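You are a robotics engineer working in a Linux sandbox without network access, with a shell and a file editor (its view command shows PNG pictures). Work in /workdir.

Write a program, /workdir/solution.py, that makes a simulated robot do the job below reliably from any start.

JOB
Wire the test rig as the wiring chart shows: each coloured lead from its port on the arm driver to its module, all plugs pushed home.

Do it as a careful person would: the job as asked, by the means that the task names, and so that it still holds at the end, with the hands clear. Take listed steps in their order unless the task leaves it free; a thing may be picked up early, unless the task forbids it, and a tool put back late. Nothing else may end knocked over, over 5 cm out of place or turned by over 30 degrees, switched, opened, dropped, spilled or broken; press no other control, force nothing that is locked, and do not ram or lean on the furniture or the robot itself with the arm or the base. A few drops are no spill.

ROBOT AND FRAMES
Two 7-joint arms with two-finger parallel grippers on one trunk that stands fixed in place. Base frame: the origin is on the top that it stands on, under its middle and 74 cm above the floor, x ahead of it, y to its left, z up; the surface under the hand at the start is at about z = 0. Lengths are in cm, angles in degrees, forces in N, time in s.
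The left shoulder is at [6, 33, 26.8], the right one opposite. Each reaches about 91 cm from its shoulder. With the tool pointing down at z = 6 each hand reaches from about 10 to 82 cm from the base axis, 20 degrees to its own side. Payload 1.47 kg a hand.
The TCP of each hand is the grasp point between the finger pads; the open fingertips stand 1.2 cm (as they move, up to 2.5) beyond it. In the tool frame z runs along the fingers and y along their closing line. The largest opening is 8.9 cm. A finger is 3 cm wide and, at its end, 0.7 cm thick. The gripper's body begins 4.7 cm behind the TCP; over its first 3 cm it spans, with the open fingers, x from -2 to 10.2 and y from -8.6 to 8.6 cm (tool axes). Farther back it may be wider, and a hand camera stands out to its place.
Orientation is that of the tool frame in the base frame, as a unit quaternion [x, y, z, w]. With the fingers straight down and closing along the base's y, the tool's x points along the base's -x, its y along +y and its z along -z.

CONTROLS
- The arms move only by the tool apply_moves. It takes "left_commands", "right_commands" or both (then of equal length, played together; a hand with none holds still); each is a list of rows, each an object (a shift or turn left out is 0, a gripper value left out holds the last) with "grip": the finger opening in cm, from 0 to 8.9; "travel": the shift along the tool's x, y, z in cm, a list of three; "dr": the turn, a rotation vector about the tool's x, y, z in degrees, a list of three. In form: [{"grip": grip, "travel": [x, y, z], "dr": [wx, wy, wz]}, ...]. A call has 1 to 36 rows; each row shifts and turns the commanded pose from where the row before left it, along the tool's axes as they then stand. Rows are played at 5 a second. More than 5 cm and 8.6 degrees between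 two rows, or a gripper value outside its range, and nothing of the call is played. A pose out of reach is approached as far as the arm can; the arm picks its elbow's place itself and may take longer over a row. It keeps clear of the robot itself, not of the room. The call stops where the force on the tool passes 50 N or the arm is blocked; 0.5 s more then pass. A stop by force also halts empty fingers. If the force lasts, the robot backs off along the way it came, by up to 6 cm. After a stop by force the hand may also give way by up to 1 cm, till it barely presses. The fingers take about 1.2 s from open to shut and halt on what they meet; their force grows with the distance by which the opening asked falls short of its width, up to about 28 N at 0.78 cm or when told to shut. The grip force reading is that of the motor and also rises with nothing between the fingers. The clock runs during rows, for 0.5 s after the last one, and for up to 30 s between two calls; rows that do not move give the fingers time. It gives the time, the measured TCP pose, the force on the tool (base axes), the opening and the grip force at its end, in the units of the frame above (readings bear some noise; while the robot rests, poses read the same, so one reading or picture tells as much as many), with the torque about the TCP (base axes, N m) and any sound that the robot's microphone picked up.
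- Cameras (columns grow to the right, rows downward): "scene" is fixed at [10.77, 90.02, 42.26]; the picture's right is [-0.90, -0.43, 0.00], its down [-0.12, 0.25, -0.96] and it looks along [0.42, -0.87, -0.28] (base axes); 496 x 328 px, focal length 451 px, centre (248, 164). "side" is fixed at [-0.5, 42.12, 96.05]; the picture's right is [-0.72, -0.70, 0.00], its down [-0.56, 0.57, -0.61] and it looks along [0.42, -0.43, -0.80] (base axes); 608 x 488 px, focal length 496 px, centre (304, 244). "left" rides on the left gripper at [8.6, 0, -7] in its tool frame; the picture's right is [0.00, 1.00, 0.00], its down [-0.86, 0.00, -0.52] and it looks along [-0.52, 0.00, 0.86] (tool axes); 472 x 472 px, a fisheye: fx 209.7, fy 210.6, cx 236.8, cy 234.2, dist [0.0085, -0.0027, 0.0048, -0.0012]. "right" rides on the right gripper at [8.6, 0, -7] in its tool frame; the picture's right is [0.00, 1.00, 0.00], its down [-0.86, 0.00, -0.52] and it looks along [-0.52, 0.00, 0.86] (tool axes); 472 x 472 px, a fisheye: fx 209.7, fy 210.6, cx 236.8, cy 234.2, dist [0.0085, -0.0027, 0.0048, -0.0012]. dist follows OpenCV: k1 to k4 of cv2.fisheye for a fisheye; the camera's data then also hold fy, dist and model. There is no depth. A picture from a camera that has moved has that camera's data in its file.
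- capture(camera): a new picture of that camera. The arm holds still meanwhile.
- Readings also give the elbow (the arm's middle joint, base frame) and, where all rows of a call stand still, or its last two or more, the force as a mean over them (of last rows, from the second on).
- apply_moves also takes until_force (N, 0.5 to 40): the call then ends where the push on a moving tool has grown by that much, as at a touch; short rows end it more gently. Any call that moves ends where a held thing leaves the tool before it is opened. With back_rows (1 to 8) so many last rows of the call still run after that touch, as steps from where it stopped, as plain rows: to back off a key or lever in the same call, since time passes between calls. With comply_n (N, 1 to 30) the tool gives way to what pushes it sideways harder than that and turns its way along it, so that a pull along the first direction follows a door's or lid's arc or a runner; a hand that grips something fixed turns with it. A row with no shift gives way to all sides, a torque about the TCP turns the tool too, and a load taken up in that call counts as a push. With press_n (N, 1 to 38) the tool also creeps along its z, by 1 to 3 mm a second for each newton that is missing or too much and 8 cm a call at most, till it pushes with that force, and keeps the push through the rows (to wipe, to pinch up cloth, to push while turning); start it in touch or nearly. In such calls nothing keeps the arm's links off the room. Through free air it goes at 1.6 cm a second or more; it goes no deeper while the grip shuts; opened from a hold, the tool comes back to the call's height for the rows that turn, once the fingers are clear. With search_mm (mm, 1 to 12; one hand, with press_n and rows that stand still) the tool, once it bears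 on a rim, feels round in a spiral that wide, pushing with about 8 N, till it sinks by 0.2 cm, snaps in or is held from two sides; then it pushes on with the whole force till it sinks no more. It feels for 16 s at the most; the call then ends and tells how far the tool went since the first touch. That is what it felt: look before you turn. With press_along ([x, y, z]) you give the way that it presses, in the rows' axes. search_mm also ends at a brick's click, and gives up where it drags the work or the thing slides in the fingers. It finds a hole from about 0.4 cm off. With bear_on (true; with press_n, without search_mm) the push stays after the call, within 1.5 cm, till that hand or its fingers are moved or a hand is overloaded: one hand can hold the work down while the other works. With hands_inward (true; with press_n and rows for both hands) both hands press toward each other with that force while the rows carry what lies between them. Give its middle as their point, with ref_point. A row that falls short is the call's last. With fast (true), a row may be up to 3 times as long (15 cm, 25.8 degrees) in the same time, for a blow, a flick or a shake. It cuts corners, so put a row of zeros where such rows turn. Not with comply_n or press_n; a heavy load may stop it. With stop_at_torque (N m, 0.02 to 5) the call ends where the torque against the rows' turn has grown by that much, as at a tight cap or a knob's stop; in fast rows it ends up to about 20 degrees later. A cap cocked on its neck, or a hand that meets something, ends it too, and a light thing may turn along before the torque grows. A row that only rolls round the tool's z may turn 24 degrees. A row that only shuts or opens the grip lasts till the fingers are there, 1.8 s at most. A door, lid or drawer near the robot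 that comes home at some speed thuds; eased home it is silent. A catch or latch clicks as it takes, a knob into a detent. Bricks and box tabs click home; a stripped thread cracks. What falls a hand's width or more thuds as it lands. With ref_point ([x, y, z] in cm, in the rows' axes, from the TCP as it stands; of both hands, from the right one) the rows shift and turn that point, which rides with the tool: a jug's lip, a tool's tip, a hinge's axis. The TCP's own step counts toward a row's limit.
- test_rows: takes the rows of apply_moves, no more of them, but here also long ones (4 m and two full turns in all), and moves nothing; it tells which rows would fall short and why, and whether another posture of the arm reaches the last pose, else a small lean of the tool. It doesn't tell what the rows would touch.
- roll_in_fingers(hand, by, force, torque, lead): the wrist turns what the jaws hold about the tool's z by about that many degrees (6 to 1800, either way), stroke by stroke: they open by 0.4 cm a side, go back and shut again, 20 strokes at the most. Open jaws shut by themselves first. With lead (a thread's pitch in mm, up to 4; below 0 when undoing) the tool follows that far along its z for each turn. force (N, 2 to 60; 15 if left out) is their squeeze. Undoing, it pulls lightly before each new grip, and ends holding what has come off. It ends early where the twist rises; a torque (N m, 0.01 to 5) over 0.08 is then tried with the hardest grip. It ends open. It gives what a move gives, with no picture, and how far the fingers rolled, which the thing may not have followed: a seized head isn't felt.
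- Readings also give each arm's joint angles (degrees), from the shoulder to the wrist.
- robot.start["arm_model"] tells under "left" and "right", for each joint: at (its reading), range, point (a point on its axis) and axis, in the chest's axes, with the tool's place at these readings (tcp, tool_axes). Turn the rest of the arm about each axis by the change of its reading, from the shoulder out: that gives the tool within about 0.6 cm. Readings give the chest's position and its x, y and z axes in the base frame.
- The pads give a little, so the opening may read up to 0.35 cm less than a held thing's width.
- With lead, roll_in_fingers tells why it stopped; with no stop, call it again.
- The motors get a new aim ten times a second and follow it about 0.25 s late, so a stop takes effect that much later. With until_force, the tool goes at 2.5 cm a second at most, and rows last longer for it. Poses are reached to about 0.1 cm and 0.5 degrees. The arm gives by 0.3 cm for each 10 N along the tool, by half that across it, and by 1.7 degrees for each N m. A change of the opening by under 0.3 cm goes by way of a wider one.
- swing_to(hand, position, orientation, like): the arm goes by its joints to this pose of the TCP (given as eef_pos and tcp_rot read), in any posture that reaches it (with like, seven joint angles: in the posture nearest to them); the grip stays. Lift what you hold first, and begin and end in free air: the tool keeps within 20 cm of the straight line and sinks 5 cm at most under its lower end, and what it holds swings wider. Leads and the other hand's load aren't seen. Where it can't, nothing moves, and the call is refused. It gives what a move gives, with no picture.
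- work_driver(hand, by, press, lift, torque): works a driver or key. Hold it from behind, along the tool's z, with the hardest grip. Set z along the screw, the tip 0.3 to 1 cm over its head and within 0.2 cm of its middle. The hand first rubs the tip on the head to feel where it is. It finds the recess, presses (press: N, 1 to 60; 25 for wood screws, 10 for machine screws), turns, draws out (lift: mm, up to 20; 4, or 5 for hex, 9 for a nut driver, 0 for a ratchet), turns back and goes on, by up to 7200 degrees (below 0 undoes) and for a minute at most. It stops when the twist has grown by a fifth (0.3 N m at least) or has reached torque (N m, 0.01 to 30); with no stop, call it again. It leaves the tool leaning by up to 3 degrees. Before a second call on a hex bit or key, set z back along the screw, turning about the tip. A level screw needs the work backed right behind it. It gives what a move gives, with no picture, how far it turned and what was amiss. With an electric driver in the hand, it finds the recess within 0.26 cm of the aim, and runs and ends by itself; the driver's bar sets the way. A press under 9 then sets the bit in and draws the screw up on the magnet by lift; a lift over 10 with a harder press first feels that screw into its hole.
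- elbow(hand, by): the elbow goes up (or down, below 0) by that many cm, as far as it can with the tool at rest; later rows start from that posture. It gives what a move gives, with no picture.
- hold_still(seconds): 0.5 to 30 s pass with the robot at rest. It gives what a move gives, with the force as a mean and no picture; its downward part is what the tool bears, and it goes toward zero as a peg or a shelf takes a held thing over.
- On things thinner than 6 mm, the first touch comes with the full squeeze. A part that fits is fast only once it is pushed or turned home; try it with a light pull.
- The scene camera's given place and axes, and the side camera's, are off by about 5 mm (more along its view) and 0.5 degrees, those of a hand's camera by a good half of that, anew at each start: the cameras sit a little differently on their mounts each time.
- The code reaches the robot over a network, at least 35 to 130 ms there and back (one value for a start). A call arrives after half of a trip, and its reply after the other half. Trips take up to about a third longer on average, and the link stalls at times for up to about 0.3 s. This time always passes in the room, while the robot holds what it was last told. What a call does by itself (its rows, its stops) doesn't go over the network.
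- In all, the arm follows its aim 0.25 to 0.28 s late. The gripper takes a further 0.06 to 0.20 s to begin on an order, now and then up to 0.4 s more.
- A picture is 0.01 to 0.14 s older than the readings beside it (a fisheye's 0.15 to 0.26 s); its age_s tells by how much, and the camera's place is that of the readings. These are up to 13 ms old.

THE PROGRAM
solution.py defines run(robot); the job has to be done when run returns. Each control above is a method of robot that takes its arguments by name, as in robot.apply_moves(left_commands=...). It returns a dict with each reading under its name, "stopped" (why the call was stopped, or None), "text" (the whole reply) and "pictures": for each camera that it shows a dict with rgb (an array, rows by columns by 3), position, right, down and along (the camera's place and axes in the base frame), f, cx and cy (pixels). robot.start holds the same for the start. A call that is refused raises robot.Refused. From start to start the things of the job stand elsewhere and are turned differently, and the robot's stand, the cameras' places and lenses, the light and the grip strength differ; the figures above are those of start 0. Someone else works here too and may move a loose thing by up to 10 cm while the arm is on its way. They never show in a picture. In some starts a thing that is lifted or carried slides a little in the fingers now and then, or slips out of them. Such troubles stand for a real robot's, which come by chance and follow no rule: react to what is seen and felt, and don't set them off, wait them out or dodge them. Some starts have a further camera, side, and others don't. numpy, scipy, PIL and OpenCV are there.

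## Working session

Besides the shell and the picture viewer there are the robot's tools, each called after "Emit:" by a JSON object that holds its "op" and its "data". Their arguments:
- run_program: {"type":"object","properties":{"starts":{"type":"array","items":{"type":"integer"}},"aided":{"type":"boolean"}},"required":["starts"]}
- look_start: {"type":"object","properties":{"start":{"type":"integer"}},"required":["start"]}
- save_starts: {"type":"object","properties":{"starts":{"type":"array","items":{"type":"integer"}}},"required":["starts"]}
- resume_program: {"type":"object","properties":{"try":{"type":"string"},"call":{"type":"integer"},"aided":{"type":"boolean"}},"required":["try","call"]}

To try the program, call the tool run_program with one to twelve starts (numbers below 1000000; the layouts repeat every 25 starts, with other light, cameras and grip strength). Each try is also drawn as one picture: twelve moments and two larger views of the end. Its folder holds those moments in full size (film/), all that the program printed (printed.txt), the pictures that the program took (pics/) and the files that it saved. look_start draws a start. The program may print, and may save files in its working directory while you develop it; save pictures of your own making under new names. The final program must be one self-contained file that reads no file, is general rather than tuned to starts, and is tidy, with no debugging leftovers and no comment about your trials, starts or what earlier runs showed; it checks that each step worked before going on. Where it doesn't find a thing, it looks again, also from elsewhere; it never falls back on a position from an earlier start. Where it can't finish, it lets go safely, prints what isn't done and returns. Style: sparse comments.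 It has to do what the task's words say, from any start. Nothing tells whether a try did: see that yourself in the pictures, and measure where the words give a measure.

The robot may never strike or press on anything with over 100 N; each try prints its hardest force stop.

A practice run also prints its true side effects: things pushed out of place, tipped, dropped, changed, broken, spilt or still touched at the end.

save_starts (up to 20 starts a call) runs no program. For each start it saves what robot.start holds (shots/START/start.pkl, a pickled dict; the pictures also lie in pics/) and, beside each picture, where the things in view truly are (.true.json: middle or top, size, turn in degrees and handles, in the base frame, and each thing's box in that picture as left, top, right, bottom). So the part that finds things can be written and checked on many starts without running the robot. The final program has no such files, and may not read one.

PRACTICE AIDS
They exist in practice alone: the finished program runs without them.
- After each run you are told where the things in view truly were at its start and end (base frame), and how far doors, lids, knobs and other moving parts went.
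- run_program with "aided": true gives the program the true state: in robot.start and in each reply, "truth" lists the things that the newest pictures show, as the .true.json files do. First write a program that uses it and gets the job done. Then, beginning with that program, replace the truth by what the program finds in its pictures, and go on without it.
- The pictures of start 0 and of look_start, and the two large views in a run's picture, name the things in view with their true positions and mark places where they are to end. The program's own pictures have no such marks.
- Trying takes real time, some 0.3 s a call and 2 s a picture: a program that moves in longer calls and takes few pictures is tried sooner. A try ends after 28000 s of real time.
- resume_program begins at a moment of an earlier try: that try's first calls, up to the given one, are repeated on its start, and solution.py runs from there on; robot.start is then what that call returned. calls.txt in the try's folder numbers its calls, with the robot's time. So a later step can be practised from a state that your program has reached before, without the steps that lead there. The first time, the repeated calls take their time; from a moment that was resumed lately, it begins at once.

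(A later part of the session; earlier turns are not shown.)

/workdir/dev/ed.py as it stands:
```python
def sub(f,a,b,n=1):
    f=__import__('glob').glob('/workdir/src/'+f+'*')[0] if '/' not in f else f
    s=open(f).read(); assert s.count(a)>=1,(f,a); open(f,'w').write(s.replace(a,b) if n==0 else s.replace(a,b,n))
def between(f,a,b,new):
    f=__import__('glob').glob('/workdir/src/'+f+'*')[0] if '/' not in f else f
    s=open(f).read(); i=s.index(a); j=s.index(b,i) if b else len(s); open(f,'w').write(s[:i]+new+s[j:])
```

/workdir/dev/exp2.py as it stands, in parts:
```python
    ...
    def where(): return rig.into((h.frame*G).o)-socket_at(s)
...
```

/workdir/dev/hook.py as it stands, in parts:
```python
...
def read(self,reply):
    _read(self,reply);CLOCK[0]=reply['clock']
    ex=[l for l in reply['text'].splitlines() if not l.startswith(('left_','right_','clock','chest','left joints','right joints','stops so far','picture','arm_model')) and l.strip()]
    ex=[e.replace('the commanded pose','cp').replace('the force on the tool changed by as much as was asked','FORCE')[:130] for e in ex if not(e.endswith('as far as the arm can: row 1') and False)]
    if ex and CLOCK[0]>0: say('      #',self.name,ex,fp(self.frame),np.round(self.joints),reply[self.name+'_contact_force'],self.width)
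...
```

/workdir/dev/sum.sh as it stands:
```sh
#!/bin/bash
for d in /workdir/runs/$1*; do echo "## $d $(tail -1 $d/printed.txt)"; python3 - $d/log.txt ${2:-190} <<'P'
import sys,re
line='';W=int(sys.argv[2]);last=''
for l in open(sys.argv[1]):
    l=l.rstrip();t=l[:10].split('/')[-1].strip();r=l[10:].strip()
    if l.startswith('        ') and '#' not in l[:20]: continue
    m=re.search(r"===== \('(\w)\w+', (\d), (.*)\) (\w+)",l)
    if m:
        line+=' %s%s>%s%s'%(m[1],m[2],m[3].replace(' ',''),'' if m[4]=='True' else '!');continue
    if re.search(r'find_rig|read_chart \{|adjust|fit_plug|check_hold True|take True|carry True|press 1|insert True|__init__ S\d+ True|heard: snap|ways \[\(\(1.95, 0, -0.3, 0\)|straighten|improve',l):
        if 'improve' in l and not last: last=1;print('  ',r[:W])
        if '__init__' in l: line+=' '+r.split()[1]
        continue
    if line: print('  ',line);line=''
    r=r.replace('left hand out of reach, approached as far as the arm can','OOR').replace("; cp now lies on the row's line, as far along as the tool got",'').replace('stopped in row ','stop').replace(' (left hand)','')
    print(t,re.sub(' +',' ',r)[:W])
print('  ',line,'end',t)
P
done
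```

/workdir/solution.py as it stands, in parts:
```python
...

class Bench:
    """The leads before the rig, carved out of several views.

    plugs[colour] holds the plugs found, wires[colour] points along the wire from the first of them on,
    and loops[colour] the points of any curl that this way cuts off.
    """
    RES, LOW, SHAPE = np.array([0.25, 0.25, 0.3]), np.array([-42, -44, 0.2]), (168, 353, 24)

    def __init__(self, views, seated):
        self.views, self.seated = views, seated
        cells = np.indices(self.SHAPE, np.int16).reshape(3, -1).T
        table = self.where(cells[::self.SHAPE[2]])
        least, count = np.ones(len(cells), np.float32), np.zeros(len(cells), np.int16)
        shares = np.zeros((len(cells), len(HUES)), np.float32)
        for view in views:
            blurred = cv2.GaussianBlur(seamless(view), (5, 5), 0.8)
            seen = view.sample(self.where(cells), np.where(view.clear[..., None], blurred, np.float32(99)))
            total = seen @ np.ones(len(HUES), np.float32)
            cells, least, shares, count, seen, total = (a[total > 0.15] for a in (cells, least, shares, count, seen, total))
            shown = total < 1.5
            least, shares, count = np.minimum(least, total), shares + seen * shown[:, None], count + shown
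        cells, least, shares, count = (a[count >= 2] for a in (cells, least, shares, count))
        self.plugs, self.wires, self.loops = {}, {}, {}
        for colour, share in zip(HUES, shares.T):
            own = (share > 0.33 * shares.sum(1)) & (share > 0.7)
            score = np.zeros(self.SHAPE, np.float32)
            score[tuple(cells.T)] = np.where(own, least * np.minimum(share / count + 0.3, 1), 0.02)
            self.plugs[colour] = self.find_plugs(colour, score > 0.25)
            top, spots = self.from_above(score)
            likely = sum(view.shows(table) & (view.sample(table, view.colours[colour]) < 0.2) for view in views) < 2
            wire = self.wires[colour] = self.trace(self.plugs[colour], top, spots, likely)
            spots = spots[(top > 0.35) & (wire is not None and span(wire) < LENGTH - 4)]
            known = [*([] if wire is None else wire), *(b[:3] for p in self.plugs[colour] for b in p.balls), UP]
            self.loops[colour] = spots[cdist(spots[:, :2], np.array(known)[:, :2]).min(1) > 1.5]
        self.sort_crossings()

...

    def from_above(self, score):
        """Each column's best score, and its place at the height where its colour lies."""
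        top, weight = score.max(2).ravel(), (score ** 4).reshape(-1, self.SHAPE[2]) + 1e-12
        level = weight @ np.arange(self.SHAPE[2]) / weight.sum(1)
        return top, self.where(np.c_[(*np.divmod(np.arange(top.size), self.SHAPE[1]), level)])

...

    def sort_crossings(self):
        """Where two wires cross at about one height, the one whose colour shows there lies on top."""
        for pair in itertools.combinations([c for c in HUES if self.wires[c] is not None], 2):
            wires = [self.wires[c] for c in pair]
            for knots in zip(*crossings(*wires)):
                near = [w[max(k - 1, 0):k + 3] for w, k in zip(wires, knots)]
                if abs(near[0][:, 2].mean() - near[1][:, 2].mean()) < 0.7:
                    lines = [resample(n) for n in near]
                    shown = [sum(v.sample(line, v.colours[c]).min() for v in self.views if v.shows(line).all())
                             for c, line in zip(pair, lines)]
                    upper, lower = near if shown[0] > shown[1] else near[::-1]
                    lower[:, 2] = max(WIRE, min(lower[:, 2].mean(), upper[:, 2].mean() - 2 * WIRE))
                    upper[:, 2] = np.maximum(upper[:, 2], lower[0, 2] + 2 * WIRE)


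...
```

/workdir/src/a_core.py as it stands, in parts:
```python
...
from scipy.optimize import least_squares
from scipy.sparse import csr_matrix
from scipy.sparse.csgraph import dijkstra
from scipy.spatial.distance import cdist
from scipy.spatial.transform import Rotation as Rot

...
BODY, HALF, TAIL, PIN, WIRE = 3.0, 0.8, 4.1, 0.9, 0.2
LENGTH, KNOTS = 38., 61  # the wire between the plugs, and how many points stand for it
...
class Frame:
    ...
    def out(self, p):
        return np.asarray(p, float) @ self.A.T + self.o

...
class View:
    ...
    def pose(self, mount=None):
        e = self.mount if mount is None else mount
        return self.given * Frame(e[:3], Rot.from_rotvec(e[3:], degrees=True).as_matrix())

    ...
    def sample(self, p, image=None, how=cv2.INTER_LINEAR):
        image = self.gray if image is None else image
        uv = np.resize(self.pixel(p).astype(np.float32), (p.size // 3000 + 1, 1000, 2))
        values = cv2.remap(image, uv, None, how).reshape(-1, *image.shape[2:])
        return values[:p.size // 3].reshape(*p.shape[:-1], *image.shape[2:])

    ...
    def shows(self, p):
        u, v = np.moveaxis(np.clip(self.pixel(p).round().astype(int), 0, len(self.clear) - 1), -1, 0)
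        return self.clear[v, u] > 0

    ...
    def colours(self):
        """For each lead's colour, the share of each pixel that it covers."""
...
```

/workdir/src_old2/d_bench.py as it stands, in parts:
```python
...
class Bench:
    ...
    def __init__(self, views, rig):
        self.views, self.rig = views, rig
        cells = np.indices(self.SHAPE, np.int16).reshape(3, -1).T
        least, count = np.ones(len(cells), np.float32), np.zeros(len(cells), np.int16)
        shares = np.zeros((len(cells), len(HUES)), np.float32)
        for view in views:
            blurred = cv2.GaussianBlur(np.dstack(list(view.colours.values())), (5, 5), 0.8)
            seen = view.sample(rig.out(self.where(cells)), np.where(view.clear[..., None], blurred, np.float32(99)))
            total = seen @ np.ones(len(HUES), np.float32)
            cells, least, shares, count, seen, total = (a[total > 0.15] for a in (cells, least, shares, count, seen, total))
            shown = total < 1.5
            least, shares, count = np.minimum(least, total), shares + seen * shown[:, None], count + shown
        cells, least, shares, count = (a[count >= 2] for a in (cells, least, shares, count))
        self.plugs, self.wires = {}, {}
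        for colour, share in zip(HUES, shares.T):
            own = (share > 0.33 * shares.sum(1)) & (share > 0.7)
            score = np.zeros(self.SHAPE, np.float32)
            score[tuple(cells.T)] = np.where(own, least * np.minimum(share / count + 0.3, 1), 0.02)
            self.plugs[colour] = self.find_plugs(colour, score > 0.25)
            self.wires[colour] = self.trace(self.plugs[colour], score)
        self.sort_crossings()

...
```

View /workdir/runs/022_start312/film.png

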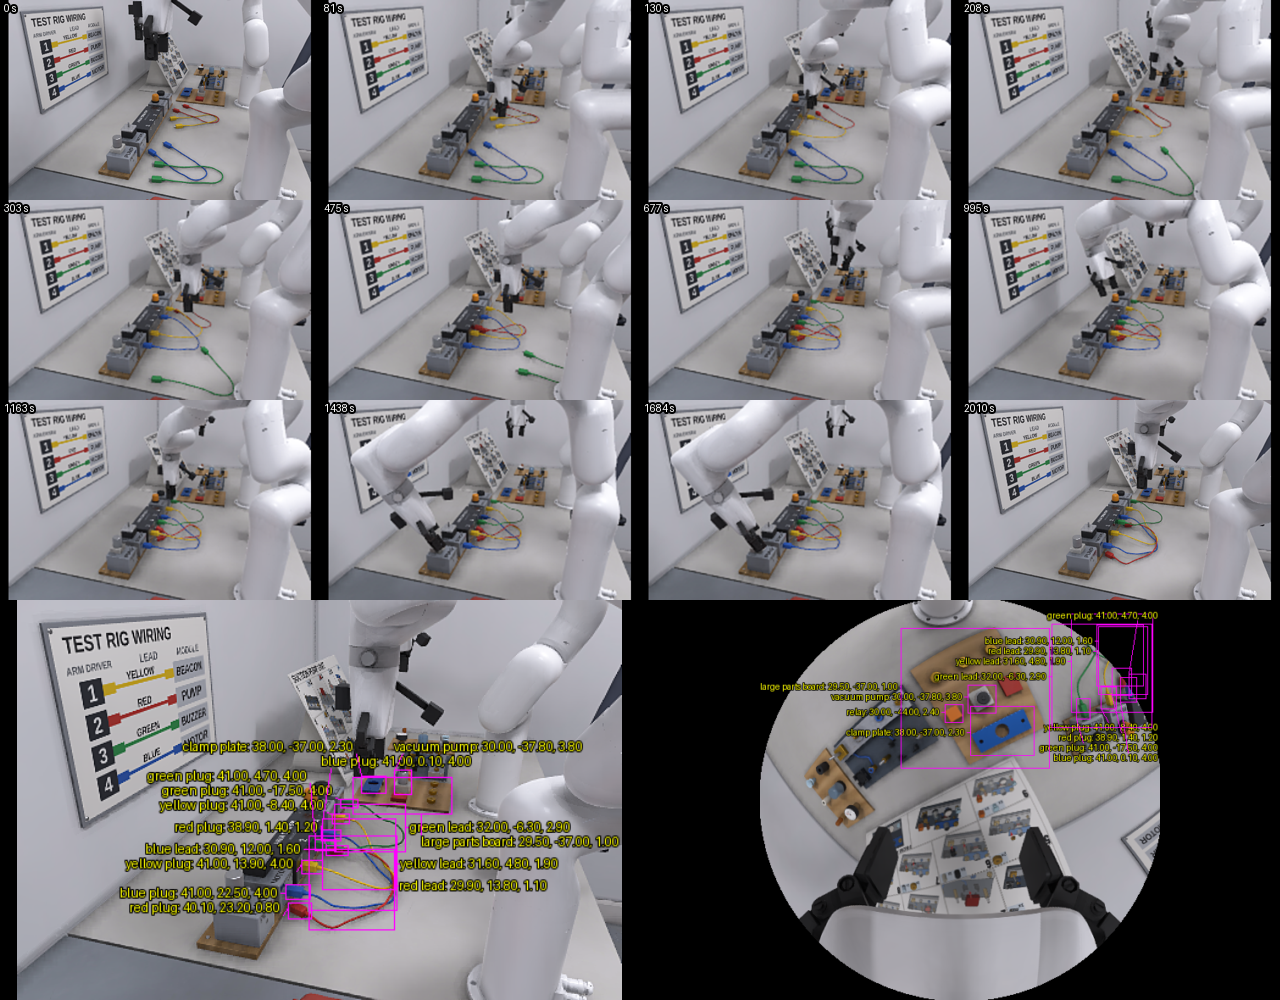

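```bash
cd /workdir && cat dev/logs.py && grep -E "improve|=====" runs/022_start312/log.txt | head -40 | cut -c1-200 && python3 dev/logs.py 022_start312 0 2 3 5 6 7 8 9 10 11 12 13
```

```text
exec(open('dev/lib.py').read())
def load(run):
    d=pickle.load(open(glob.glob(f'runs/{run}*/log.pkl')[0],'rb'));last=d['log'][-1]
    V=[View(e['pic'],last['mount'],e['width'],Frame(*last['ground'])) for e in d['log']]
    return V,d['surveys'],d['log']
if __name__=='__main__' and sys.argv[0].endswith('logs.py'):
    V,S,log=load(sys.argv[1]);ims=[]
    for k in (map(int,sys.argv[2:]) if sys.argv[2:] else range(len(S))):
        t=time.time();b=Bench([V[n] for n in S[k][0]],S[k][1]);print(k,S[k][0],'%.1f'%(time.time()-t),b.complete);show(b)
        im=topview(b,6);cv2.putText(im,'S%d'%k,(5,20),0,0.7,(0,0,0),2);ims.append(im)
    cv2.imwrite('v/b.png',mont(ims,3))
 132/ 47.6 improve 21.8 (1.1) y0>2 y1>6 r0>(-19.5,11) g0>4 g1>7 b0>5 b1>1 r1>3 r0>0
 169/ 98.8 carry_out ===== ('yellow', 0, 2) True
 200/116.7 improve 29.3 (3.0) y1>6 g0>(-19.5,11) b0>5 b1>1 r1>3 r0>(-19.5,-15.5) g0>4 g1>7 r0>0
 226/148.7 carry_out ===== ('yellow', 1, 6) True
 251/163.3 improve 24.8 (1.4) g0>(-19.5,7) b1>1 b0>5 r0>(-5,11) r1>3 g0>4 g1>7 r0>0
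 269/188.9 carry_out ===== ('green', 0, (-19.5, 7)) True
 295/207.7 improve 18.4 (1.3) b1>1 b0>5 r0>3 r1>0 g1>(-19.5,15.5) g0>4 g1>7
 320/240.8 carry_out ===== ('blue', 1, 1) True
 346/261.5 improve 17.6 (3.3) b0>5 r0>3 r1>0 g1>(-19.5,15.5) g0>4 g1>7
 378/293.5 carry_out ===== ('blue', 0, 5) True
 398/308.2 improve 14.3 (3.0) r0>3 r1>0 g1>(-19.5,15.5) g0>4 g1>7
 423/336.7 carry_out ===== ('red', 0, 3) True
 444/354.9 improve 16.3 (1.3) g1>(-19.5,20) r1>(-5,-20) r1>0 g0>4 g1>7
 460/378.0 carry_out ===== ('green', 1, (-19.5, 20)) True
 479/395.0 improve 15.3 (4.4) r1>(-5,-20) r1>0 g0>4 g1>7
 495/418.0 carry_out ===== ('red', 1, (-5, -20)) True
 516/436.1 improve 17.5 (5.8) r1>(-5,-2.5) r1>0 g0>4 g1>7
 536/459.7 carry_out ===== ('red', 1, (-5, -2.5)) True
 564/479.6 improve 19.4 (1.9) g0>4 g1>7 r1>0
 592/511.2 carry_out ===== ('green', 0, 4) True
 615/526.0 improve 24.8 (12.2) g1>7 r1>0
 651/563.2 carry_out ===== ('green', 1, 7) True
 676/577.9 improve 13.0 (13.0) r1>0
 722/607.2 carry_out ===== ('red', 1, 0) False
 749/621.7 improve 11.2 (11.2) r1>0
 782/646.8 carry_out ===== ('red', 1, 0) False
 811/663.8 improve 13.7 (11.9) r1>0 r0>3
 829/689.5 carry_out ===== ('red', 1, 0) False
 858/709.4 improve 14.4 (12.6) r1>0 r0>3
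 873/733.9 carry_out ===== ('red', 1, 0) False
 900/753.4 improve 15.1 (13.3) r1>0 r0>3
 915/778.8 carry_out ===== ('red', 1, 0) False
 936/798.3 improve 15.8 (14.0) r1>0 r0>3
 947/816.7 carry_out ===== ('red', 1, 0) False
 971/837.3 improve 16.5 (14.7) r1>0 r0>3
 983/859.1 carry_out ===== ('red', 1, 0) False
1003/879.8 improve 17.2 (15.4) r1>0 r0>3
1017/898.8 carry_out ===== ('red', 1, 0) False
1039/918.5 improve 17.9 (16.1) r1>0 r0>3
1053/937.8 carry_out ===== ('red', 1, 0) False
0 [7, 8, 9, 10] 3.5 True
  red    None (-2.08 -21.78 0.85) y-22 p-1 q0.93 | None (-5.67 -28.03 0.91) y-21 p1 q0.92 L=29.1
  yellow None (-6.72 -5.92 0.90) y30 p1 q0.90 | None (-2.76 -12.02 0.92) y33 p2 q0.90 L=37.8
  green  None (-5.46 20.32 0.84) y8 p1 q0.92 | None (-6.81 27.38 0.78) y12 p0 q0.89 L=37.5
  blue   None (-5.47 7.82 0.88) y-26 p1 q0.91 | None (-1.56 13.70 0.86) y-32 p1 q0.91 L=37.8
2 [19, 20, 21, 22] 3.4 True
  red    None (-6.23 -28.04 0.87) y-47 p1 q0.92 | None (-2.79 -21.56 0.83) y-47 p-9 q0.92 L=37.9
  yellow 2 (0.06 6.90 4.00) y0 p0 q0.92 | 6 (0.01 -15.50 4.00) y0 p0 q0.91 L=38.1
  green  None (-5.44 20.30 0.88) y8 p0 q0.91 | None (-6.79 27.35 0.81) y11 p0 q0.89 L=37.5
  blue   None (-5.44 7.81 0.89) y-26 p1 q0.91 | None (-1.54 13.70 0.89) y-32 p1 q0.90 L=37.8
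3 [24, 25, 26, 27] 3.8 True
  red    None (-2.78 -21.55 0.84) y-47 p-9 q0.92 | None (-6.23 -28.01 0.89) y-47 p1 q0.92 L=37.8
  yellow 2 (0.07 6.90 4.00) y0 p0 q0.93 | 6 (0.01 -15.50 4.00) y0 p0 q0.92 L=38.1
  green  None (-6.78 27.35 0.82) y11 p1 q0.91 | None (-19.24 7.17 0.85) y-50 p1 q0.86 L=37.5
  blue   None (-5.43 7.82 0.89) y-26 p1 q0.90 | None (-1.53 13.72 0.89) y-32 p1 q0.90 L=37.9
5 [36, 37, 38, 39] 4.0 True
  red    None (-2.79 -21.56 0.85) y-47 p-9 q0.93 | None (-6.23 -28.02 0.89) y-47 p1 q0.92 L=37.8
  yellow 2 (0.06 6.90 4.00) y0 p0 q0.94 | 6 (0.01 -15.50 4.00) y0 p0 q0.91 L=38.2
  green  None (-6.79 27.36 0.79) y11 p0 q0.91 | None (-19.26 7.17 0.86) y-50 p2 q0.85 L=37.6
  blue   1 (0.04 15.50 4.00) y0 p0 q0.91 | 5 (0.07 -6.90 4.00) y0 p0 q0.85 L=38.2
6 [42, 43, 44, 45] 3.8 True
  red    3 (0.04 2.30 4.00) y0 p0 q0.86 | None (-6.40 -27.80 0.86) y-61 p0 q0.90 L=38.2
  yellow 2 (0.06 6.90 4.00) y0 p0 q0.94 | 6 (0.01 -15.50 4.00) y0 p0 q0.92 L=37.9
  green  None (-6.79 27.37 0.80) y11 p1 q0.91 | None (-19.25 7.17 0.85) y-50 p1 q0.86 L=37.6
  blue   1 (0.04 15.50 4.00) y0 p0 q0.92 | 5 (0.08 -6.90 4.00) y0 p0 q0.86 L=38.3
7 [47, 48, 49, 50] 4.0 True
  red    3 (0.08 2.30 4.00) y0 p0 q0.86 | None (-6.41 -27.78 0.88) y-61 p1 q0.90 L=38.2
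  yellow 2 (0.08 6.90 4.00) y0 p0 q0.94 | 6 (0.02 -15.50 4.00) y0 p0 q0.91 L=37.9
  green  None (-20.33 9.63 0.86) y-20 p1 q0.87 | None (-19.53 19.90 0.86) y-2 p1 q0.86 L=21.3
  blue   1 (0.06 15.50 4.00) y0 p0 q0.92 | 5 (0.09 -6.90 4.00) y0 p0 q0.84 L=38.3
8 [52, 53, 54, 55] 2.9 True
  red    3 (0.08 2.30 4.00) y0 p0 q0.87 | None (-4.78 -20.42 0.84) y-33 p0 q0.91 L=38.1
  yellow 2 (0.08 6.90 4.00) y0 p0 q0.94 | 6 (0.04 -15.50 4.00) y0 p0 q0.92 L=38.0
  green  None (-20.33 9.61 0.84) y-20 p1 q0.88 | None (-19.53 19.90 0.83) y-2 p1 q0.87 L=24.1
  blue   1 (0.07 15.50 4.00) y0 p0 q0.92 | 5 (0.08 -6.90 4.00) y0 p0 q0.84 L=38.3
9 [57, 58, 59, 60] 7.9 True
  red    3 (0.01 2.30 4.00) y0 p0 q0.84 | None (-0.91 0.53 1.01) y12 p-10 q0.83 L=22.5
  yellow 2 (0.05 6.90 4.00) y0 p0 q0.93 | 6 (0.00 -15.50 4.00) y0 p0 q0.92 L=38.0
  green  None (-20.33 9.64 0.86) y-20 p1 q0.88 | None (-19.50 19.92 0.86) y-2 p1 q0.86 L=18.9
  blue   1 (0.04 15.50 4.00) y0 p0 q0.93 | 5 (0.07 -6.90 4.00) y0 p0 q0.86 L=38.2
10 [63, 64, 65, 66] 8.0 True
  red    3 (0.02 2.30 4.00) y0 p0 q0.82 | None (-0.89 0.53 1.01) y12 p-9 q0.81 L=22.0
  yellow 2 (0.06 6.90 4.00) y0 p0 q0.93 | 6 (0.01 -15.50 4.00) y0 p0 q0.91 L=38.0
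  green  4 (0.05 -2.30 4.00) y0 p0 q0.84 | None (-18.59 21.33 0.76) y77 p0 q0.89 L=37.9
  blue   1 (0.06 15.50 4.00) y0 p0 q0.91 | 5 (0.08 -6.90 4.00) y0 p0 q0.85 L=38.2
11 [69, 70, 71, 72] 11.1 True
  red    3 (0.02 2.30 4.00) y0 p0 q0.84 | None (-0.91 0.53 0.95) y12 p-11 q0.78 L=22.4
  yellow 2 (0.08 6.90 4.00) y0 p0 q0.94 | 6 (0.01 -15.50 4.00) y0 p0 q0.92 L=37.9
  green  7 (0.05 -24.50 4.00) y0 p0 q0.93 | 4 (0.06 -2.30 4.00) y0 p0 q0.86 L=37.3
  blue   1 (0.06 15.50 4.00) y0 p0 q0.93 | 5 (0.08 -6.90 4.00) y0 p0 q0.87 L=38.2
12 [73, 74, 75, 76] 9.5 True
  red    3 (0.03 2.30 4.00) y0 p0 q0.86 | None (-4.43 4.11 0.83) y36 p-11 q0.81 L=4.7
  yellow 2 (0.07 6.90 4.00) y0 p0 q0.93 | 6 (0.04 -15.50 4.00) y0 p0 q0.92 L=38.0
  green  7 (0.07 -24.50 4.00) y0 p0 q0.92 | 4 (0.01 -2.30 4.00) y0 p0 q0.88 L=37.3
  blue   1 (0.07 15.50 4.00) y0 p0 q0.91 | 5 (0.08 -6.90 4.00) y0 p0 q0.89 L=38.4
13 [78, 79, 80, 81] 9.0 True
  red    3 (-0.10 2.30 4.00) y0 p0 q0.83 | None (-1.79 5.57 0.77) y35 p-8 q0.78 L=3.0
  yellow 2 (0.07 6.90 4.00) y0 p0 q0.94 | 6 (0.02 -15.50 4.00) y0 p0 q0.92 L=38.0
  green  7 (0.07 -24.50 4.00) y0 p0 q0.93 | 4 (0.02 -2.30 4.00) y0 p0 q0.87 L=37.4
  blue   1 (0.06 15.50 4.00) y0 p0 q0.93 | 5 (0.09 -6.90 4.00) y0 p0 q0.89 L=38.4
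```

View /workdir/v/b.png

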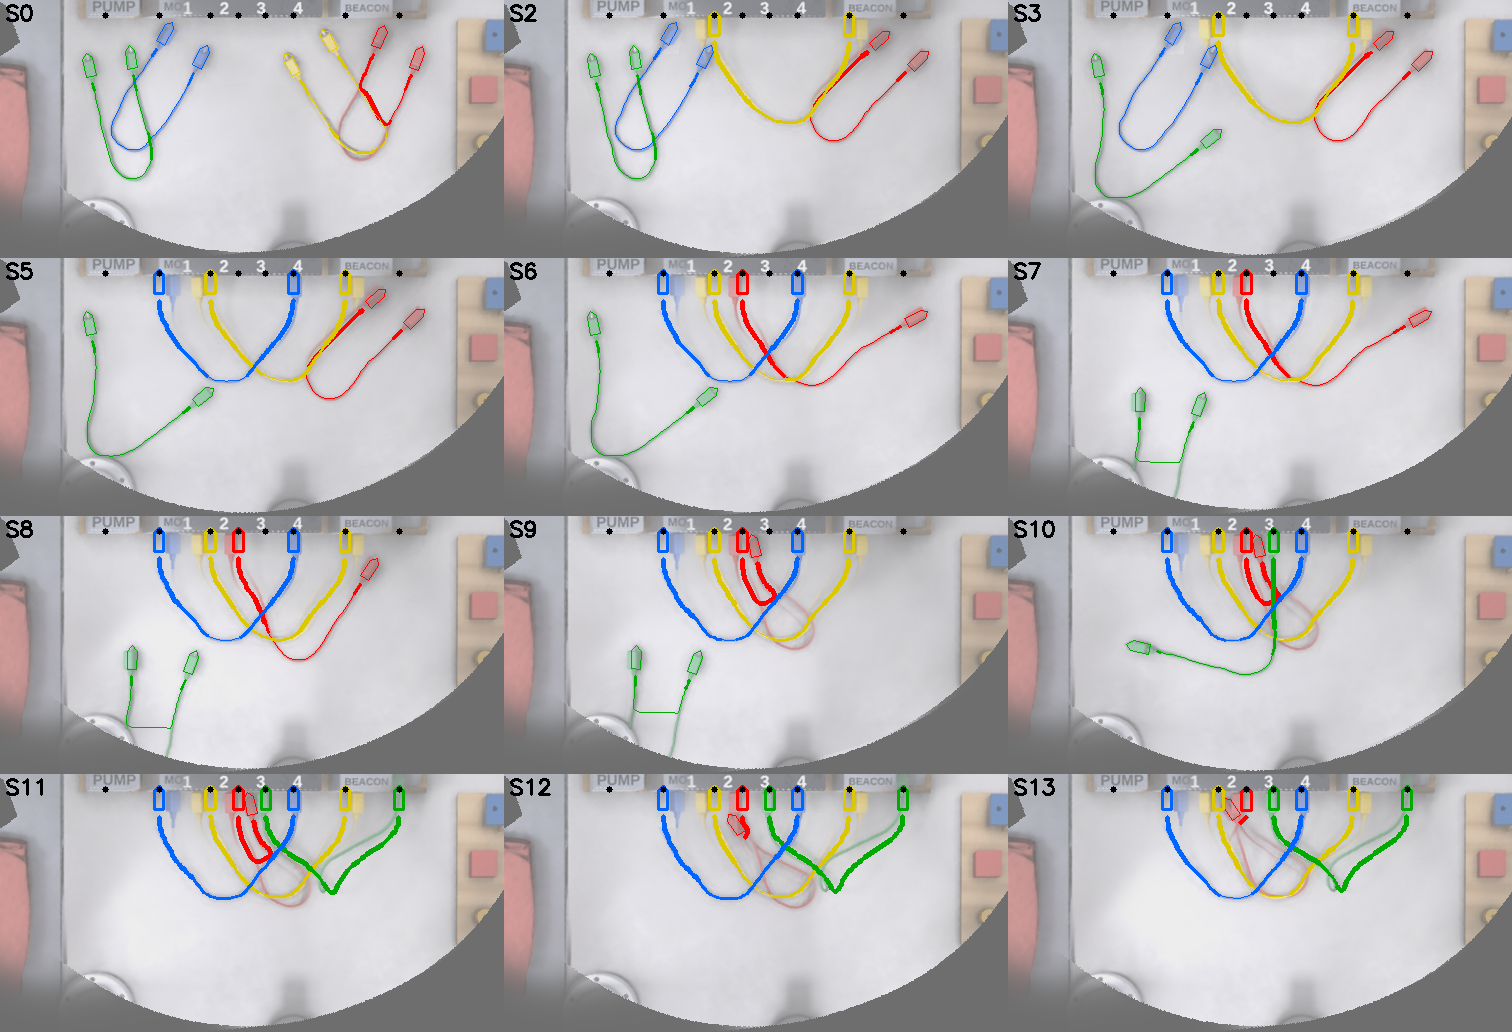

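```bash
cd /workdir && for s in 308 311 313 343 345; do dev/sum.sh 022_start$s 170; done | cut -c1-200
```

```text
## /workdir/runs/022_start308 All leads are plugged in as the chart shows.
   improve 21.4 (1.0) y1>6 b1>(-19.5,-2.5) g1>(-9,7) y0>2 r1>3 g1>4 g0>7 r0>0 b0>1 b1>5
    S0 y1>6 S1
138.9 # left ["stop6: FORCE"] (-4.05 10.53 3.32 y3 p0.1) [ 18. 3. 7. 152. -1. 25. -151.] [-0.6, -0.1, 1.1] 2.45
145.7 # left ["stop2: FORCE"] (-20.48 -1.09 3.38 y-60 p0.0) [ 95. -5. -37. 161. -8. 24. -175.] [-0.4, -0.2, 0.2] 1.57
    b1>(-19.5,-2.5)
165.3 __init__ S2 False
    S3 g1>(-15,7) S4 y0>2 S5 g1>(-19.5,-11) S6 g0>4 S7 r1>3 S8 r0>0 S9 b0>1 S10 g1>7 S11 b1>5 S12 end bl
## /workdir/runs/022_start311 All leads are plugged in as the chart shows.
   improve 19.9 (1.9) r1>(-19.5,2.5) y0>2 y1>6 r0>(-19.5,-20) g1>4 g0>7 b1>1 b0>5 r1>3 r0>0
    S0 r1>(-19.5,2.5) S1 y0>2 S2 y1>6 S3 g1>4 S4 r0>(-15,20) S5
313.0 ways [((2.4, 15, -0.22, 0), 7), ((2.9, 15, -0.22, 0), 7)]
    g0>7 S6 r0>0 S7 b0>5 S8
476.9 ways [((1.95, 25, 0.03, 1), 3), ((1.95, 0, -0.3, 1), 3)]
496.8 grip -> 1.69 at (-17.81 -2.38 3.37 y81 p-25.1)
    r1>3 S9
535.1 ways [((2.4, 15, -0.22, 0), 1), ((2.9, 15, -0.22, 0), 1)]
    b1>1 S10 end bl
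## /workdir/runs/022_start313 All leads are plugged in as the chart shows.
   improve 18.3 (1.0) y1>6 g0>(-19.5,-11) b1>1 y0>2 b0>5 g1>4 r1>3 r0>0 g0>7
    S0 y1>6 S1
127.6 ways [((1.95, 25, 0.03, 1), (-19.5, -11)), ((1.95, 0, -0.3, 1), (-19.5, -11))]
144.0 # left ["OOR: row 15 (row 15: the arm would meet the robot's body; short by 1.2 cm and"] (-9.39 17.86 16.25 y123 p-26.9) [ -9. -72. 13. 180. 40. 64. -76.] [0.1, -0.9, 0.7
144.8 # left ["OOR: row 1 (row 1: the arm would meet the robot's body; short by 1.3 cm and 7"] (-9.36 17.86 16.28 y123 p-26.9) [ -9. -72. 13. 180. 40. 64. -77.] [0.7, -0.4, -0.
145.8 # left ["OOR: row 1 (row 1: the arm would meet the robot's body; short by 1.4 cm and 7"] (-9.36 17.86 16.27 y123 p-26.9) [ -9. -72. 13. 180. 40. 64. -77.] [-0.1, -0.2, -0
146.6 # left ["OOR: row 1 (row 1: the arm would meet the robot's body; short by 1.5 cm and 7"] (-9.36 17.86 16.28 y123 p-26.9) [ -9. -72. 13. 180. 40. 64. -77.] [0.1, 0.7, -0.7
146.6 move SHORT want (-18.68 6.72 8.05 y-164 p-25.0) got (-9.36 17.86 16.28 y123 p-26.9) [ -9. -72. 13. 180. 40. 64. -77.]
146.6 take False hand (-9.36 17.86 16.28 y123 p-26.9) [ -9 -72 13 180 40 64 -77] w=3.23
    g0>(-19.5,-11)! S2
163.3 ways [((1.95, 25, 0.03, 1), (-19.5, -11)), ((1.95, 0, -0.3, 1), (-19.5, -11))]
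193.5 # left ["stop2: FORCE"] (-22.34 -9.49 3.48 y150 p-25.3) [ 85. 2. -8. 155. -75. 19. 118.] [-0.2, -0.7, 1.4] 1.57
    g0>(-19.5,-11) S3 b1>1 S4 y0>2 S5 b0>5 S6 r1>3 S7 r0>0 S8 g0>7 S9 g1>4 S10 end bl
## /workdir/runs/022_start343 All leads are plugged in as the chart shows.
   improve 27.6 (3.6) y0>6 b0>5 r1>(-19.5,11) b1>1 y1>2 r0>3 g1>4 g0>7 r1>0
    S0 y0>6 S1 b0>5 S2 b1>1 S3 r1>(-19.5,11) S4 y1>2 S5
311.8 ways [((1.95, 25, 0.03, 1), (-19.5, -7)), ((1.95, 0, -0.3, 1), (-19.5, -7))]
334.4 # left ["stop2: FORCE"] (-22.37 -6.48 3.20 y170 p-25.1) [ 52. 0. 30. 157. -61. 28. 128.] [-0.5, 0.0, -0.1] 1.62
    r0>(-19.5,-7) S6 g1>4 S7 g0>(-5,24.5) S8 g0>(-5,20) S9 g0>7 S10
524.4 ways [((1.95, 0, 0.05, 0), 0), ((1.95, 0, -0.3, 0), 0)]
538.2 grip -> 1.67 at (-15.69 -2.57 4.13 y86 p-0.0)
545.7 insert False hand (-4.50 24.45 6.50 y-0 p4.4) [ 28 -26 -33 171 -29 30 -157] w=1.58 plug (-2.78 24.46 3.73 y-0 p-0.2)
    r1>0! S11
591.1 # left ["stop3: FORCE"] (-14.57 -10.31 3.70 y-78 p-0.2) [ -11. 33. 73. 140. -52. 43. -156.] [0.6, 0.4, 0.4] 2.39
592.9 take False hand (-14.54 -10.36 9.73 y-78 p0.0) [ -25 32 91 139 -43 50 -161] w=2.39
    r0>3! S12
613.8 ways [((-0.6, 0, -0.3, 0), (-5, 2.5)), ((0.5, 0, -0.3, 0), (-5, 2.5))]
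    r0>3! S13 r0>3 S14 r1>0 S15 end bl
## /workdir/runs/022_start345 All leads are plugged in as the chart shows.
   improve 24.6 (1.0) y1>6 b1>5 b0>1 y0>2 g0>4 r0>3 r1>0 g1>7
    S0 y1>6 S1 b1>5 S2 b0>1 S3 y0>2 S4 g0>4 S5
315.4 # left ["stop2: FORCE"] (-6.90 -10.22 3.12 y-20 p-0.1) [ 40. 19. 11. 129. -7. 32. -145.] [-0.4, 0.0, -0.3] 1.58
    g1>(-5,-11) S6
334.0 ways [((2.9, 15, -0.22, 0), 3), ((1.95, 0, -0.3, 0), 3)]
    r0>3 S7 r1>0 S8 g1>7 S9 end bl
```

```bash
cd /workdir && cat dev/lib.py dev/t_plan.py dev/exp.sh dev/x2.py dev/ed.py; ls dev; grep -n -E "114[5-9]\.|115[0-2]\." runs/022_start312/calls.txt | cut -c1-250 | head
```

```text
import glob,pickle,sys,time,json
sys.path.insert(0,'dev')
exec(''.join(open(f).read() for f in sorted(glob.glob('src/[a-y]_*.py'))))
from mont import mont
np.set_printoptions(precision=3,suppress=True,linewidth=160)
def tint(v):
    o=np.zeros(v.rgb.shape,np.float32)
    for n,c in zip(HUES,[(0,0,255),(0,255,255),(0,255,0),(255,100,0)]): o+=v.colours[n][...,None]*c
    o[v.clear==0]=o[v.clear==0]*0.5+v.rgb[v.clear==0][...,::-1]*0.3+40
    return np.clip(o,0,255).astype(np.uint8)
BGR={'red':(0,0,255),'yellow':(0,200,220),'green':(0,170,0),'blue':(255,100,0)}
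def topview(b,k=9,wires=None):
    xs=np.arange(3,-40,-1/k);ys=np.arange(42,-42,-1/k)
    ims=[];
    P=grid(xs,ys,0.3)
    acc=np.zeros((len(xs),len(ys),3));w=np.zeros((len(xs),len(ys)))+1e-9
    for v in b.views:
        d=np.linalg.norm(P-v.pose().o,axis=-1);ww=v.shows(P)*(20/d)**30
        acc+=v.sample(P,v.rgb)[...,::-1]*ww[...,None];w+=ww
    im=(acc/w[...,None]*0.5+110).astype(np.uint8)
    px=lambda p:(int((42-p[1])*k),int((3-p[0])*k))
    for c in HUES:
        W=b.wires[c]
        if W is not None:
            for i in range(len(W)-1): cv2.line(im,px(W[i]),px(W[i+1]),BGR[c],1+int(W[i,2]>0.55)+int(W[i,2]>1.5)+int(W[i,2]>3))
        for p in b.plugs[c]:
            q=p.pose.out([[0,.8,0],[0.9,0,0],[0,-.8,0],[-3,-.8,0],[-3,.8,0]])
            cv2.polylines(im,[np.array([px(a) for a in q])],True,BGR[c],2 if p.socket is not None else 1)
    for y in SOCKETS: cv2.circle(im,px((0.5,y)),3,(0,0,0),-1)
    return im
def show(b):
    for c in HUES:
        W=b.wires[c]
        print('  %-6s'%c,' | '.join('%s (%.2f %.2f %.2f) y%.0f p%.0f q%.2f'%(p.socket,*p.pose.o,p.pose.yaw,p.pose.pitch,p.quality) for p in b.plugs[c]),'L=%.1f'%np.linalg.norm(np.diff(W,axis=0),axis=1).sum() if W is not None else '')
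exec(open('dev/lib.py').read());exec(open('dev/layouts.py').read().split("if __name__")[0])
WIRING={'yellow':(2,6),'red':(3,0),'green':(4,7),'blue':(5,1)}
class Rb: pass
def setup(s):
    rb=Rb();rb.start=pickle.load(open(f'shots/{s}/start.pkl','rb'));h=Hand(rb,'left')
    h.ground=flat(*RIGS[s],0);L=layout(s);leads={}
    for c in HUES:
        P=sorted([t for t in L if t['name']==c+' plug'],key=lambda t:-t['centre'][1])
        ps=[Plug(h.ground.inv()*flat(*p['centre'][:2],p['yaw']+90,0.8)*flat(1.5,0,0)) for p in P]
        leads[c]=Lead(ps,drape(*ps))
    return h,leads
def draw(leads,k=4):
    im=np.full((42*k,76*k,3),255,np.uint8);px=lambda p:(int((38-p[1])*k),int((3-p[0])*k))
    for c,l in leads.items():
        cv2.polylines(im,[np.array([px(a) for a in l.wire])],False,BGR[c],1,cv2.LINE_AA)
        for p in l.plugs: cv2.fillPoly(im,[np.array([px(a) for a in p.pose.out([[0,.8,0],[0,-.8,0],[-3,-.8,0],[-3,.8,0]])])],BGR[c])
    for y in SOCKETS: cv2.circle(im,px((0.5,y)),2,(0,0,0),-1)
    im[-1]=0;im[:,-1]=0
    return im
def fmt(plan): return ' '.join('%s%d>%s'%(c[0],e,str(g).replace(' ','')) for c,e,g in plan)
RIGS={0: (42.5, 7.0), 1: (42.5, 7.0), 2: (42.5, 7.0), 3: (47.5, 12.0), 4: (47.5, 7.0), 5: (42.5, 7.3), 6: (46.8, 7.0), 7: (47.5, 12.0), 8: (42.5, 7.0), 9: (42.0, 7.2), 10: (42.5, 7.0), 11: (42.5, 7.0), 12: (42.5, 7.0), 13: (37.5, 7.0), 14: (42.5, 12.0), 15: (47.4, 12.0), 16: (47.5, 7.0), 17: (42.5, 7.0), 18: (37.5, 7.0), 19: (42.5, 7.0), 20: (42.9, 7.2), 21: (47.5, 12.0), 22: (47.5, 17.0), 23: (42.5, 7.0), 24: (42.5, 7.0)}
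def parse(t):
    C={c[0]:c for c in HUES};return [(C[m[0]],int(m[1]),eval(m[3:])) for m in t.split()]
def strip(P,plan):
    L=dict(P.leads);row=[draw(L)];last=0
    for n,(c,e,g) in enumerate(plan):
        L[c]=L[c].after(e,g)[0];im=draw(L);k=P.cost(plan[:n+1]);cv2.putText(im,'%s %.1f'%(fmt([(c,e,g)]),k-last),(5,160),0,0.45,(0,0,0));last=k;row.append(im)
    return row
#!/bin/bash
# exp.sh RUN file : src + hook + state of RUN + experiment
cd /workdir
python3 - $1 > /tmp/state.py <<'P'
import pickle,sys,glob
d=pickle.load(open(glob.glob(f'runs/{sys.argv[1]}*/log.pkl')[0],'rb'))['log'][-1]
print(f'''
def restore(robot):
    hand=Hand(robot,'left');hand.ground=Frame({d['ground'][0].tolist()},{d['ground'][1].tolist()});hand.mount[:]={d['mount'].tolist()};hand.read(robot.start)
    return Job(hand,{{'yellow': (2, 6), 'red': (3, 0), 'green': (4, 7), 'blue': (5, 1)}})
LIMIT=1e9''')
P
cat src/[a-y]_*.py dev/hook.py /tmp/state.py $2 > solution.py
python3 -c "NOLOG=1;exec(open('solution.py').read())" && echo built

def _run(robot):
    job=restore(robot);job.seated=dict(SEATED);job.least_depth={s:-0.2 for s in SEATED}
    job.work()
    print(job.undone())
def sub(f,a,b,n=1):
    f=__import__('glob').glob('/workdir/src/'+f+'*')[0] if '/' not in f else f
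    s=open(f).read(); assert s.count(a)>=1,(f,a); open(f,'w').write(s.replace(a,b) if n==0 else s.replace(a,b,n))
def between(f,a,b,new):
    f=__import__('glob').glob('/workdir/src/'+f+'*')[0] if '/' not in f else f
    s=open(f).read(); i=s.index(a); j=s.index(b,i) if b else len(s); open(f,'w').write(s[:i]+new+s[j:])
ba0.py
base.py
cam.py
ed.py
exp.sh
exp1.py
exp2.py
exp3.py
exp4.py
hook.py
layouts.py
lib.py
logs.py
mont.py
sum.sh
t_plan.py
t_rig.py
takes.py
x1.py
x2.py
x_swing.py
664:664 1145.7 s apply_moves
665:665 1146.9 s apply_moves
666:666 1148.3 s apply_moves
667:667 1150.2 s apply_moves
668:668 1151.2 s apply_moves
669:669 1152.5 s apply_moves
```

```bash
cd /workdir && cp -r src src_old5 && cat > /tmp/e1.py <<'E'
exec(open('dev/ed.py').read())
between('d','class Bench:','    RES, LOW','''class Bench:
    """The leads before the rig, carved out of several views.

    plugs[colour] holds the plugs found, and wires[colour] points along the wire from the first of them on.
    """
''')
sub('d',"self.plugs, self.wires, self.loops = {}, {}, {}","self.plugs, self.wires = {}, {}")
between('d',"            top, spots = self.from_above(score)","        self.sort_crossings()",'''            likely = sum(view.shows(table) & (view.sample(table, view.colours[colour]) < 0.2) for view in views) < 2
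            self.wires[colour] = self.trace(self.plugs[colour], score, likely.reshape(*self.SHAPE[:2], 1))
''')
between('d',"    def from_above","    def sort_crossings",'''    def cell(self, points):
        return tuple(np.clip(((points - self.LOW) / self.RES).round().astype(int), 0, np.array(self.SHAPE) - 1).T)

    def follow(self, toll, starts, goal=None):
        """The cheapest smooth way of the wire's length, from one of the starts (x, y, z, heading) to goal or anywhere."""
        step = 0.99 * LENGTH / (KNOTS - 1)
        changes = np.array([(0, 0, z, a) for z in (-0.3, 0, 0.3) for a in (-0.5, -0.25, -0.1, 0, 0.1, 0.25, 0.5)])
        states, costs, trail = [np.array(starts)], np.zeros(len(starts)), []
        for left in range(KNOTS - 1)[::-1]:
            new = (states[-1][:, None] + changes).reshape(-1, 4)
            new[:, :2] += step * np.c_[np.cos(new[:, 3]), np.sin(new[:, 3])]
            new[:, 2] = np.maximum(new[:, 2], WIRE)
            costs = (costs[:, None] + changes ** 2 @ [0, 0, 5, 50]).ravel() + toll[self.cell(new[:, :3])]
            if goal is not None:
                beyond = np.linalg.norm(new[:, :2] - goal[:2], axis=1) - left * step
                costs += 100 * np.maximum(beyond - 1, 0) + 10 * max(4 - left, 0) * abs(new[:, 2] - goal[2])
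            order = np.argsort(costs)
            alike = (np.c_[new[:, :3], new[:, 3] % (2 * np.pi)] // [0.4, 0.4, 1.2, 0.25]) @ [1e6, 1e3, 30, 1]
            best = order[np.sort(np.unique(alike[order], return_index=True)[1])[:2000]]
            states.append(new[best])
            costs = costs[best]
            trail.append(best // len(changes))
        picks = itertools.accumulate(trail[::-1], lambda n, before: before[n], initial=0)
        return np.array([s[n] for s, n in zip(states[::-1], picks)])[::-1]

    def trace(self, plugs, score, likely):
        """Points along the wire, from the first plug's tail to the second's or as far as its length goes."""
        if (score > 0.35).sum() < 30:
            return None
        near = ndi.maximum_filter1d(score, 5)
        toll = np.where(near > 0.1, 1 / (near + 0.1) ** 2, np.where(likely, 14, np.where(near > 0, 30, 100)))
        for plug in plugs:
            toll[self.cell(plug.pose.out(np.mgrid[-2.4:0.5:0.15, -1.2:1.2:0.15, -2:1.6:0.15].reshape(3, -1).T))] = 100
        if plugs:
            starts = [(*plugs[0].tail, np.radians(plugs[0].pose.yaw + 180))]
        else:
            best = self.where(np.unravel_index(np.argmax(ndi.uniform_filter(score, 3)), self.SHAPE))
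            way = self.follow(toll, [(*best, a) for a in np.arange(0, 6.3, 0.2)])
            starts = [way[np.argmax(np.cumsum(8 - toll[self.cell(way[:, :3])]))] + [0, 0, 0, np.pi]]
        points = self.follow(toll, starts, plugs[1].tail if len(plugs) > 1 else None)[:, :3]
        levels = self.LOW[2] + self.RES[2] * np.arange(self.SHAPE[2])
        weights = ndi.maximum_filter(score, (2, 2, 1))[self.cell(points)[:2]] ** 4 * (abs(levels - points[:, 2:]) < 1.6)
        sure = weights.max(1) > 0.008
        points[sure, 2] = weights[sure] @ levels / weights[sure].sum(1)
        for k, plug in zip((0, -1), plugs):
            points[k] = plug.tail
        sure[[0, -1]] = True
        points[:, 2] = ndi.median_filter(np.interp(range(KNOTS), np.flatnonzero(sure), points[sure, 2]), 3, mode='nearest')
        return points

''')
sub('a','''from scipy.sparse import csr_matrix
from scipy.sparse.csgraph import dijkstra
from scipy.spatial.distance import cdist
''','')
E
python3 /tmp/e1.py && time python3 dev/logs.py 022_start312 0 2 3 5 6 7 8 9 10 11 12 13 | grep -E "^[0-9]|red|green"
```

```text
0 [7, 8, 9, 10] 8.6 True
  red    None (-2.08 -21.78 0.85) y-22 p-1 q0.93 | None (-5.67 -28.03 0.91) y-21 p1 q0.92 L=38.3
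  green  None (-5.46 20.32 0.84) y8 p1 q0.92 | None (-6.81 27.38 0.78) y12 p0 q0.89 L=37.8
2 [19, 20, 21, 22] 8.8 True
  red    None (-6.23 -28.04 0.87) y-47 p1 q0.92 | None (-2.79 -21.56 0.83) y-47 p-9 q0.92 L=38.3
  green  None (-5.44 20.30 0.88) y8 p0 q0.91 | None (-6.79 27.35 0.81) y11 p0 q0.89 L=38.1
3 [24, 25, 26, 27] 10.0 True
  red    None (-2.78 -21.55 0.84) y-47 p-9 q0.92 | None (-6.23 -28.01 0.89) y-47 p1 q0.92 L=38.4
  green  None (-6.78 27.35 0.82) y11 p1 q0.91 | None (-19.24 7.17 0.85) y-50 p1 q0.86 L=38.0
5 [36, 37, 38, 39] 8.8 True
  red    None (-2.79 -21.56 0.85) y-47 p-9 q0.93 | None (-6.23 -28.02 0.89) y-47 p1 q0.92 L=38.5
  green  None (-6.79 27.36 0.79) y11 p0 q0.91 | None (-19.26 7.17 0.86) y-50 p2 q0.85 L=37.9
6 [42, 43, 44, 45] 8.2 True
  red    3 (0.04 2.30 4.00) y0 p0 q0.86 | None (-6.40 -27.80 0.86) y-61 p0 q0.90 L=38.6
  green  None (-6.79 27.37 0.80) y11 p1 q0.91 | None (-19.25 7.17 0.85) y-50 p1 q0.86 L=38.0
7 [47, 48, 49, 50] 9.0 True
  red    3 (0.08 2.30 4.00) y0 p0 q0.86 | None (-6.41 -27.78 0.88) y-61 p1 q0.90 L=38.6
  green  None (-20.33 9.63 0.86) y-20 p1 q0.87 | None (-19.53 19.90 0.86) y-2 p1 q0.86 L=38.6
8 [52, 53, 54, 55] 10.1 True
  red    3 (0.08 2.30 4.00) y0 p0 q0.87 | None (-4.78 -20.42 0.84) y-33 p0 q0.91 L=38.6
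  green  None (-20.33 9.61 0.84) y-20 p1 q0.88 | None (-19.53 19.90 0.83) y-2 p1 q0.87 L=37.3
9 [57, 58, 59, 60] 15.1 True
  red    3 (0.01 2.30 4.00) y0 p0 q0.84 | None (-0.91 0.53 1.01) y12 p-10 q0.83 L=38.7
  green  None (-20.33 9.64 0.86) y-20 p1 q0.88 | None (-19.50 19.92 0.86) y-2 p1 q0.86 L=37.2
10 [63, 64, 65, 66] 13.3 True
  red    3 (0.02 2.30 4.00) y0 p0 q0.82 | None (-0.89 0.53 1.01) y12 p-9 q0.81 L=38.7
  green  4 (0.05 -2.30 4.00) y0 p0 q0.84 | None (-18.59 21.33 0.76) y77 p0 q0.89 L=38.4
11 [69, 70, 71, 72] 16.7 True
  red    3 (0.02 2.30 4.00) y0 p0 q0.84 | None (-0.91 0.53 0.95) y12 p-11 q0.78 L=38.6
  green  7 (0.05 -24.50 4.00) y0 p0 q0.93 | 4 (0.06 -2.30 4.00) y0 p0 q0.86 L=39.1
12 [73, 74, 75, 76] 13.5 True
  red    3 (0.03 2.30 4.00) y0 p0 q0.86 | None (-4.43 4.11 0.83) y36 p-11 q0.81 L=39.1
  green  7 (0.07 -24.50 4.00) y0 p0 q0.92 | 4 (0.01 -2.30 4.00) y0 p0 q0.88 L=40.7
13 [78, 79, 80, 81] 16.5 True
  red    3 (-0.10 2.30 4.00) y0 p0 q0.83 | None (-1.79 5.57 0.77) y35 p-8 q0.78 L=38.8
  green  7 (0.07 -24.50 4.00) y0 p0 q0.93 | 4 (0.02 -2.30 4.00) y0 p0 q0.87 L=39.1
real	2m24.469s
user	2m29.144s
sys	0m3.924s
```

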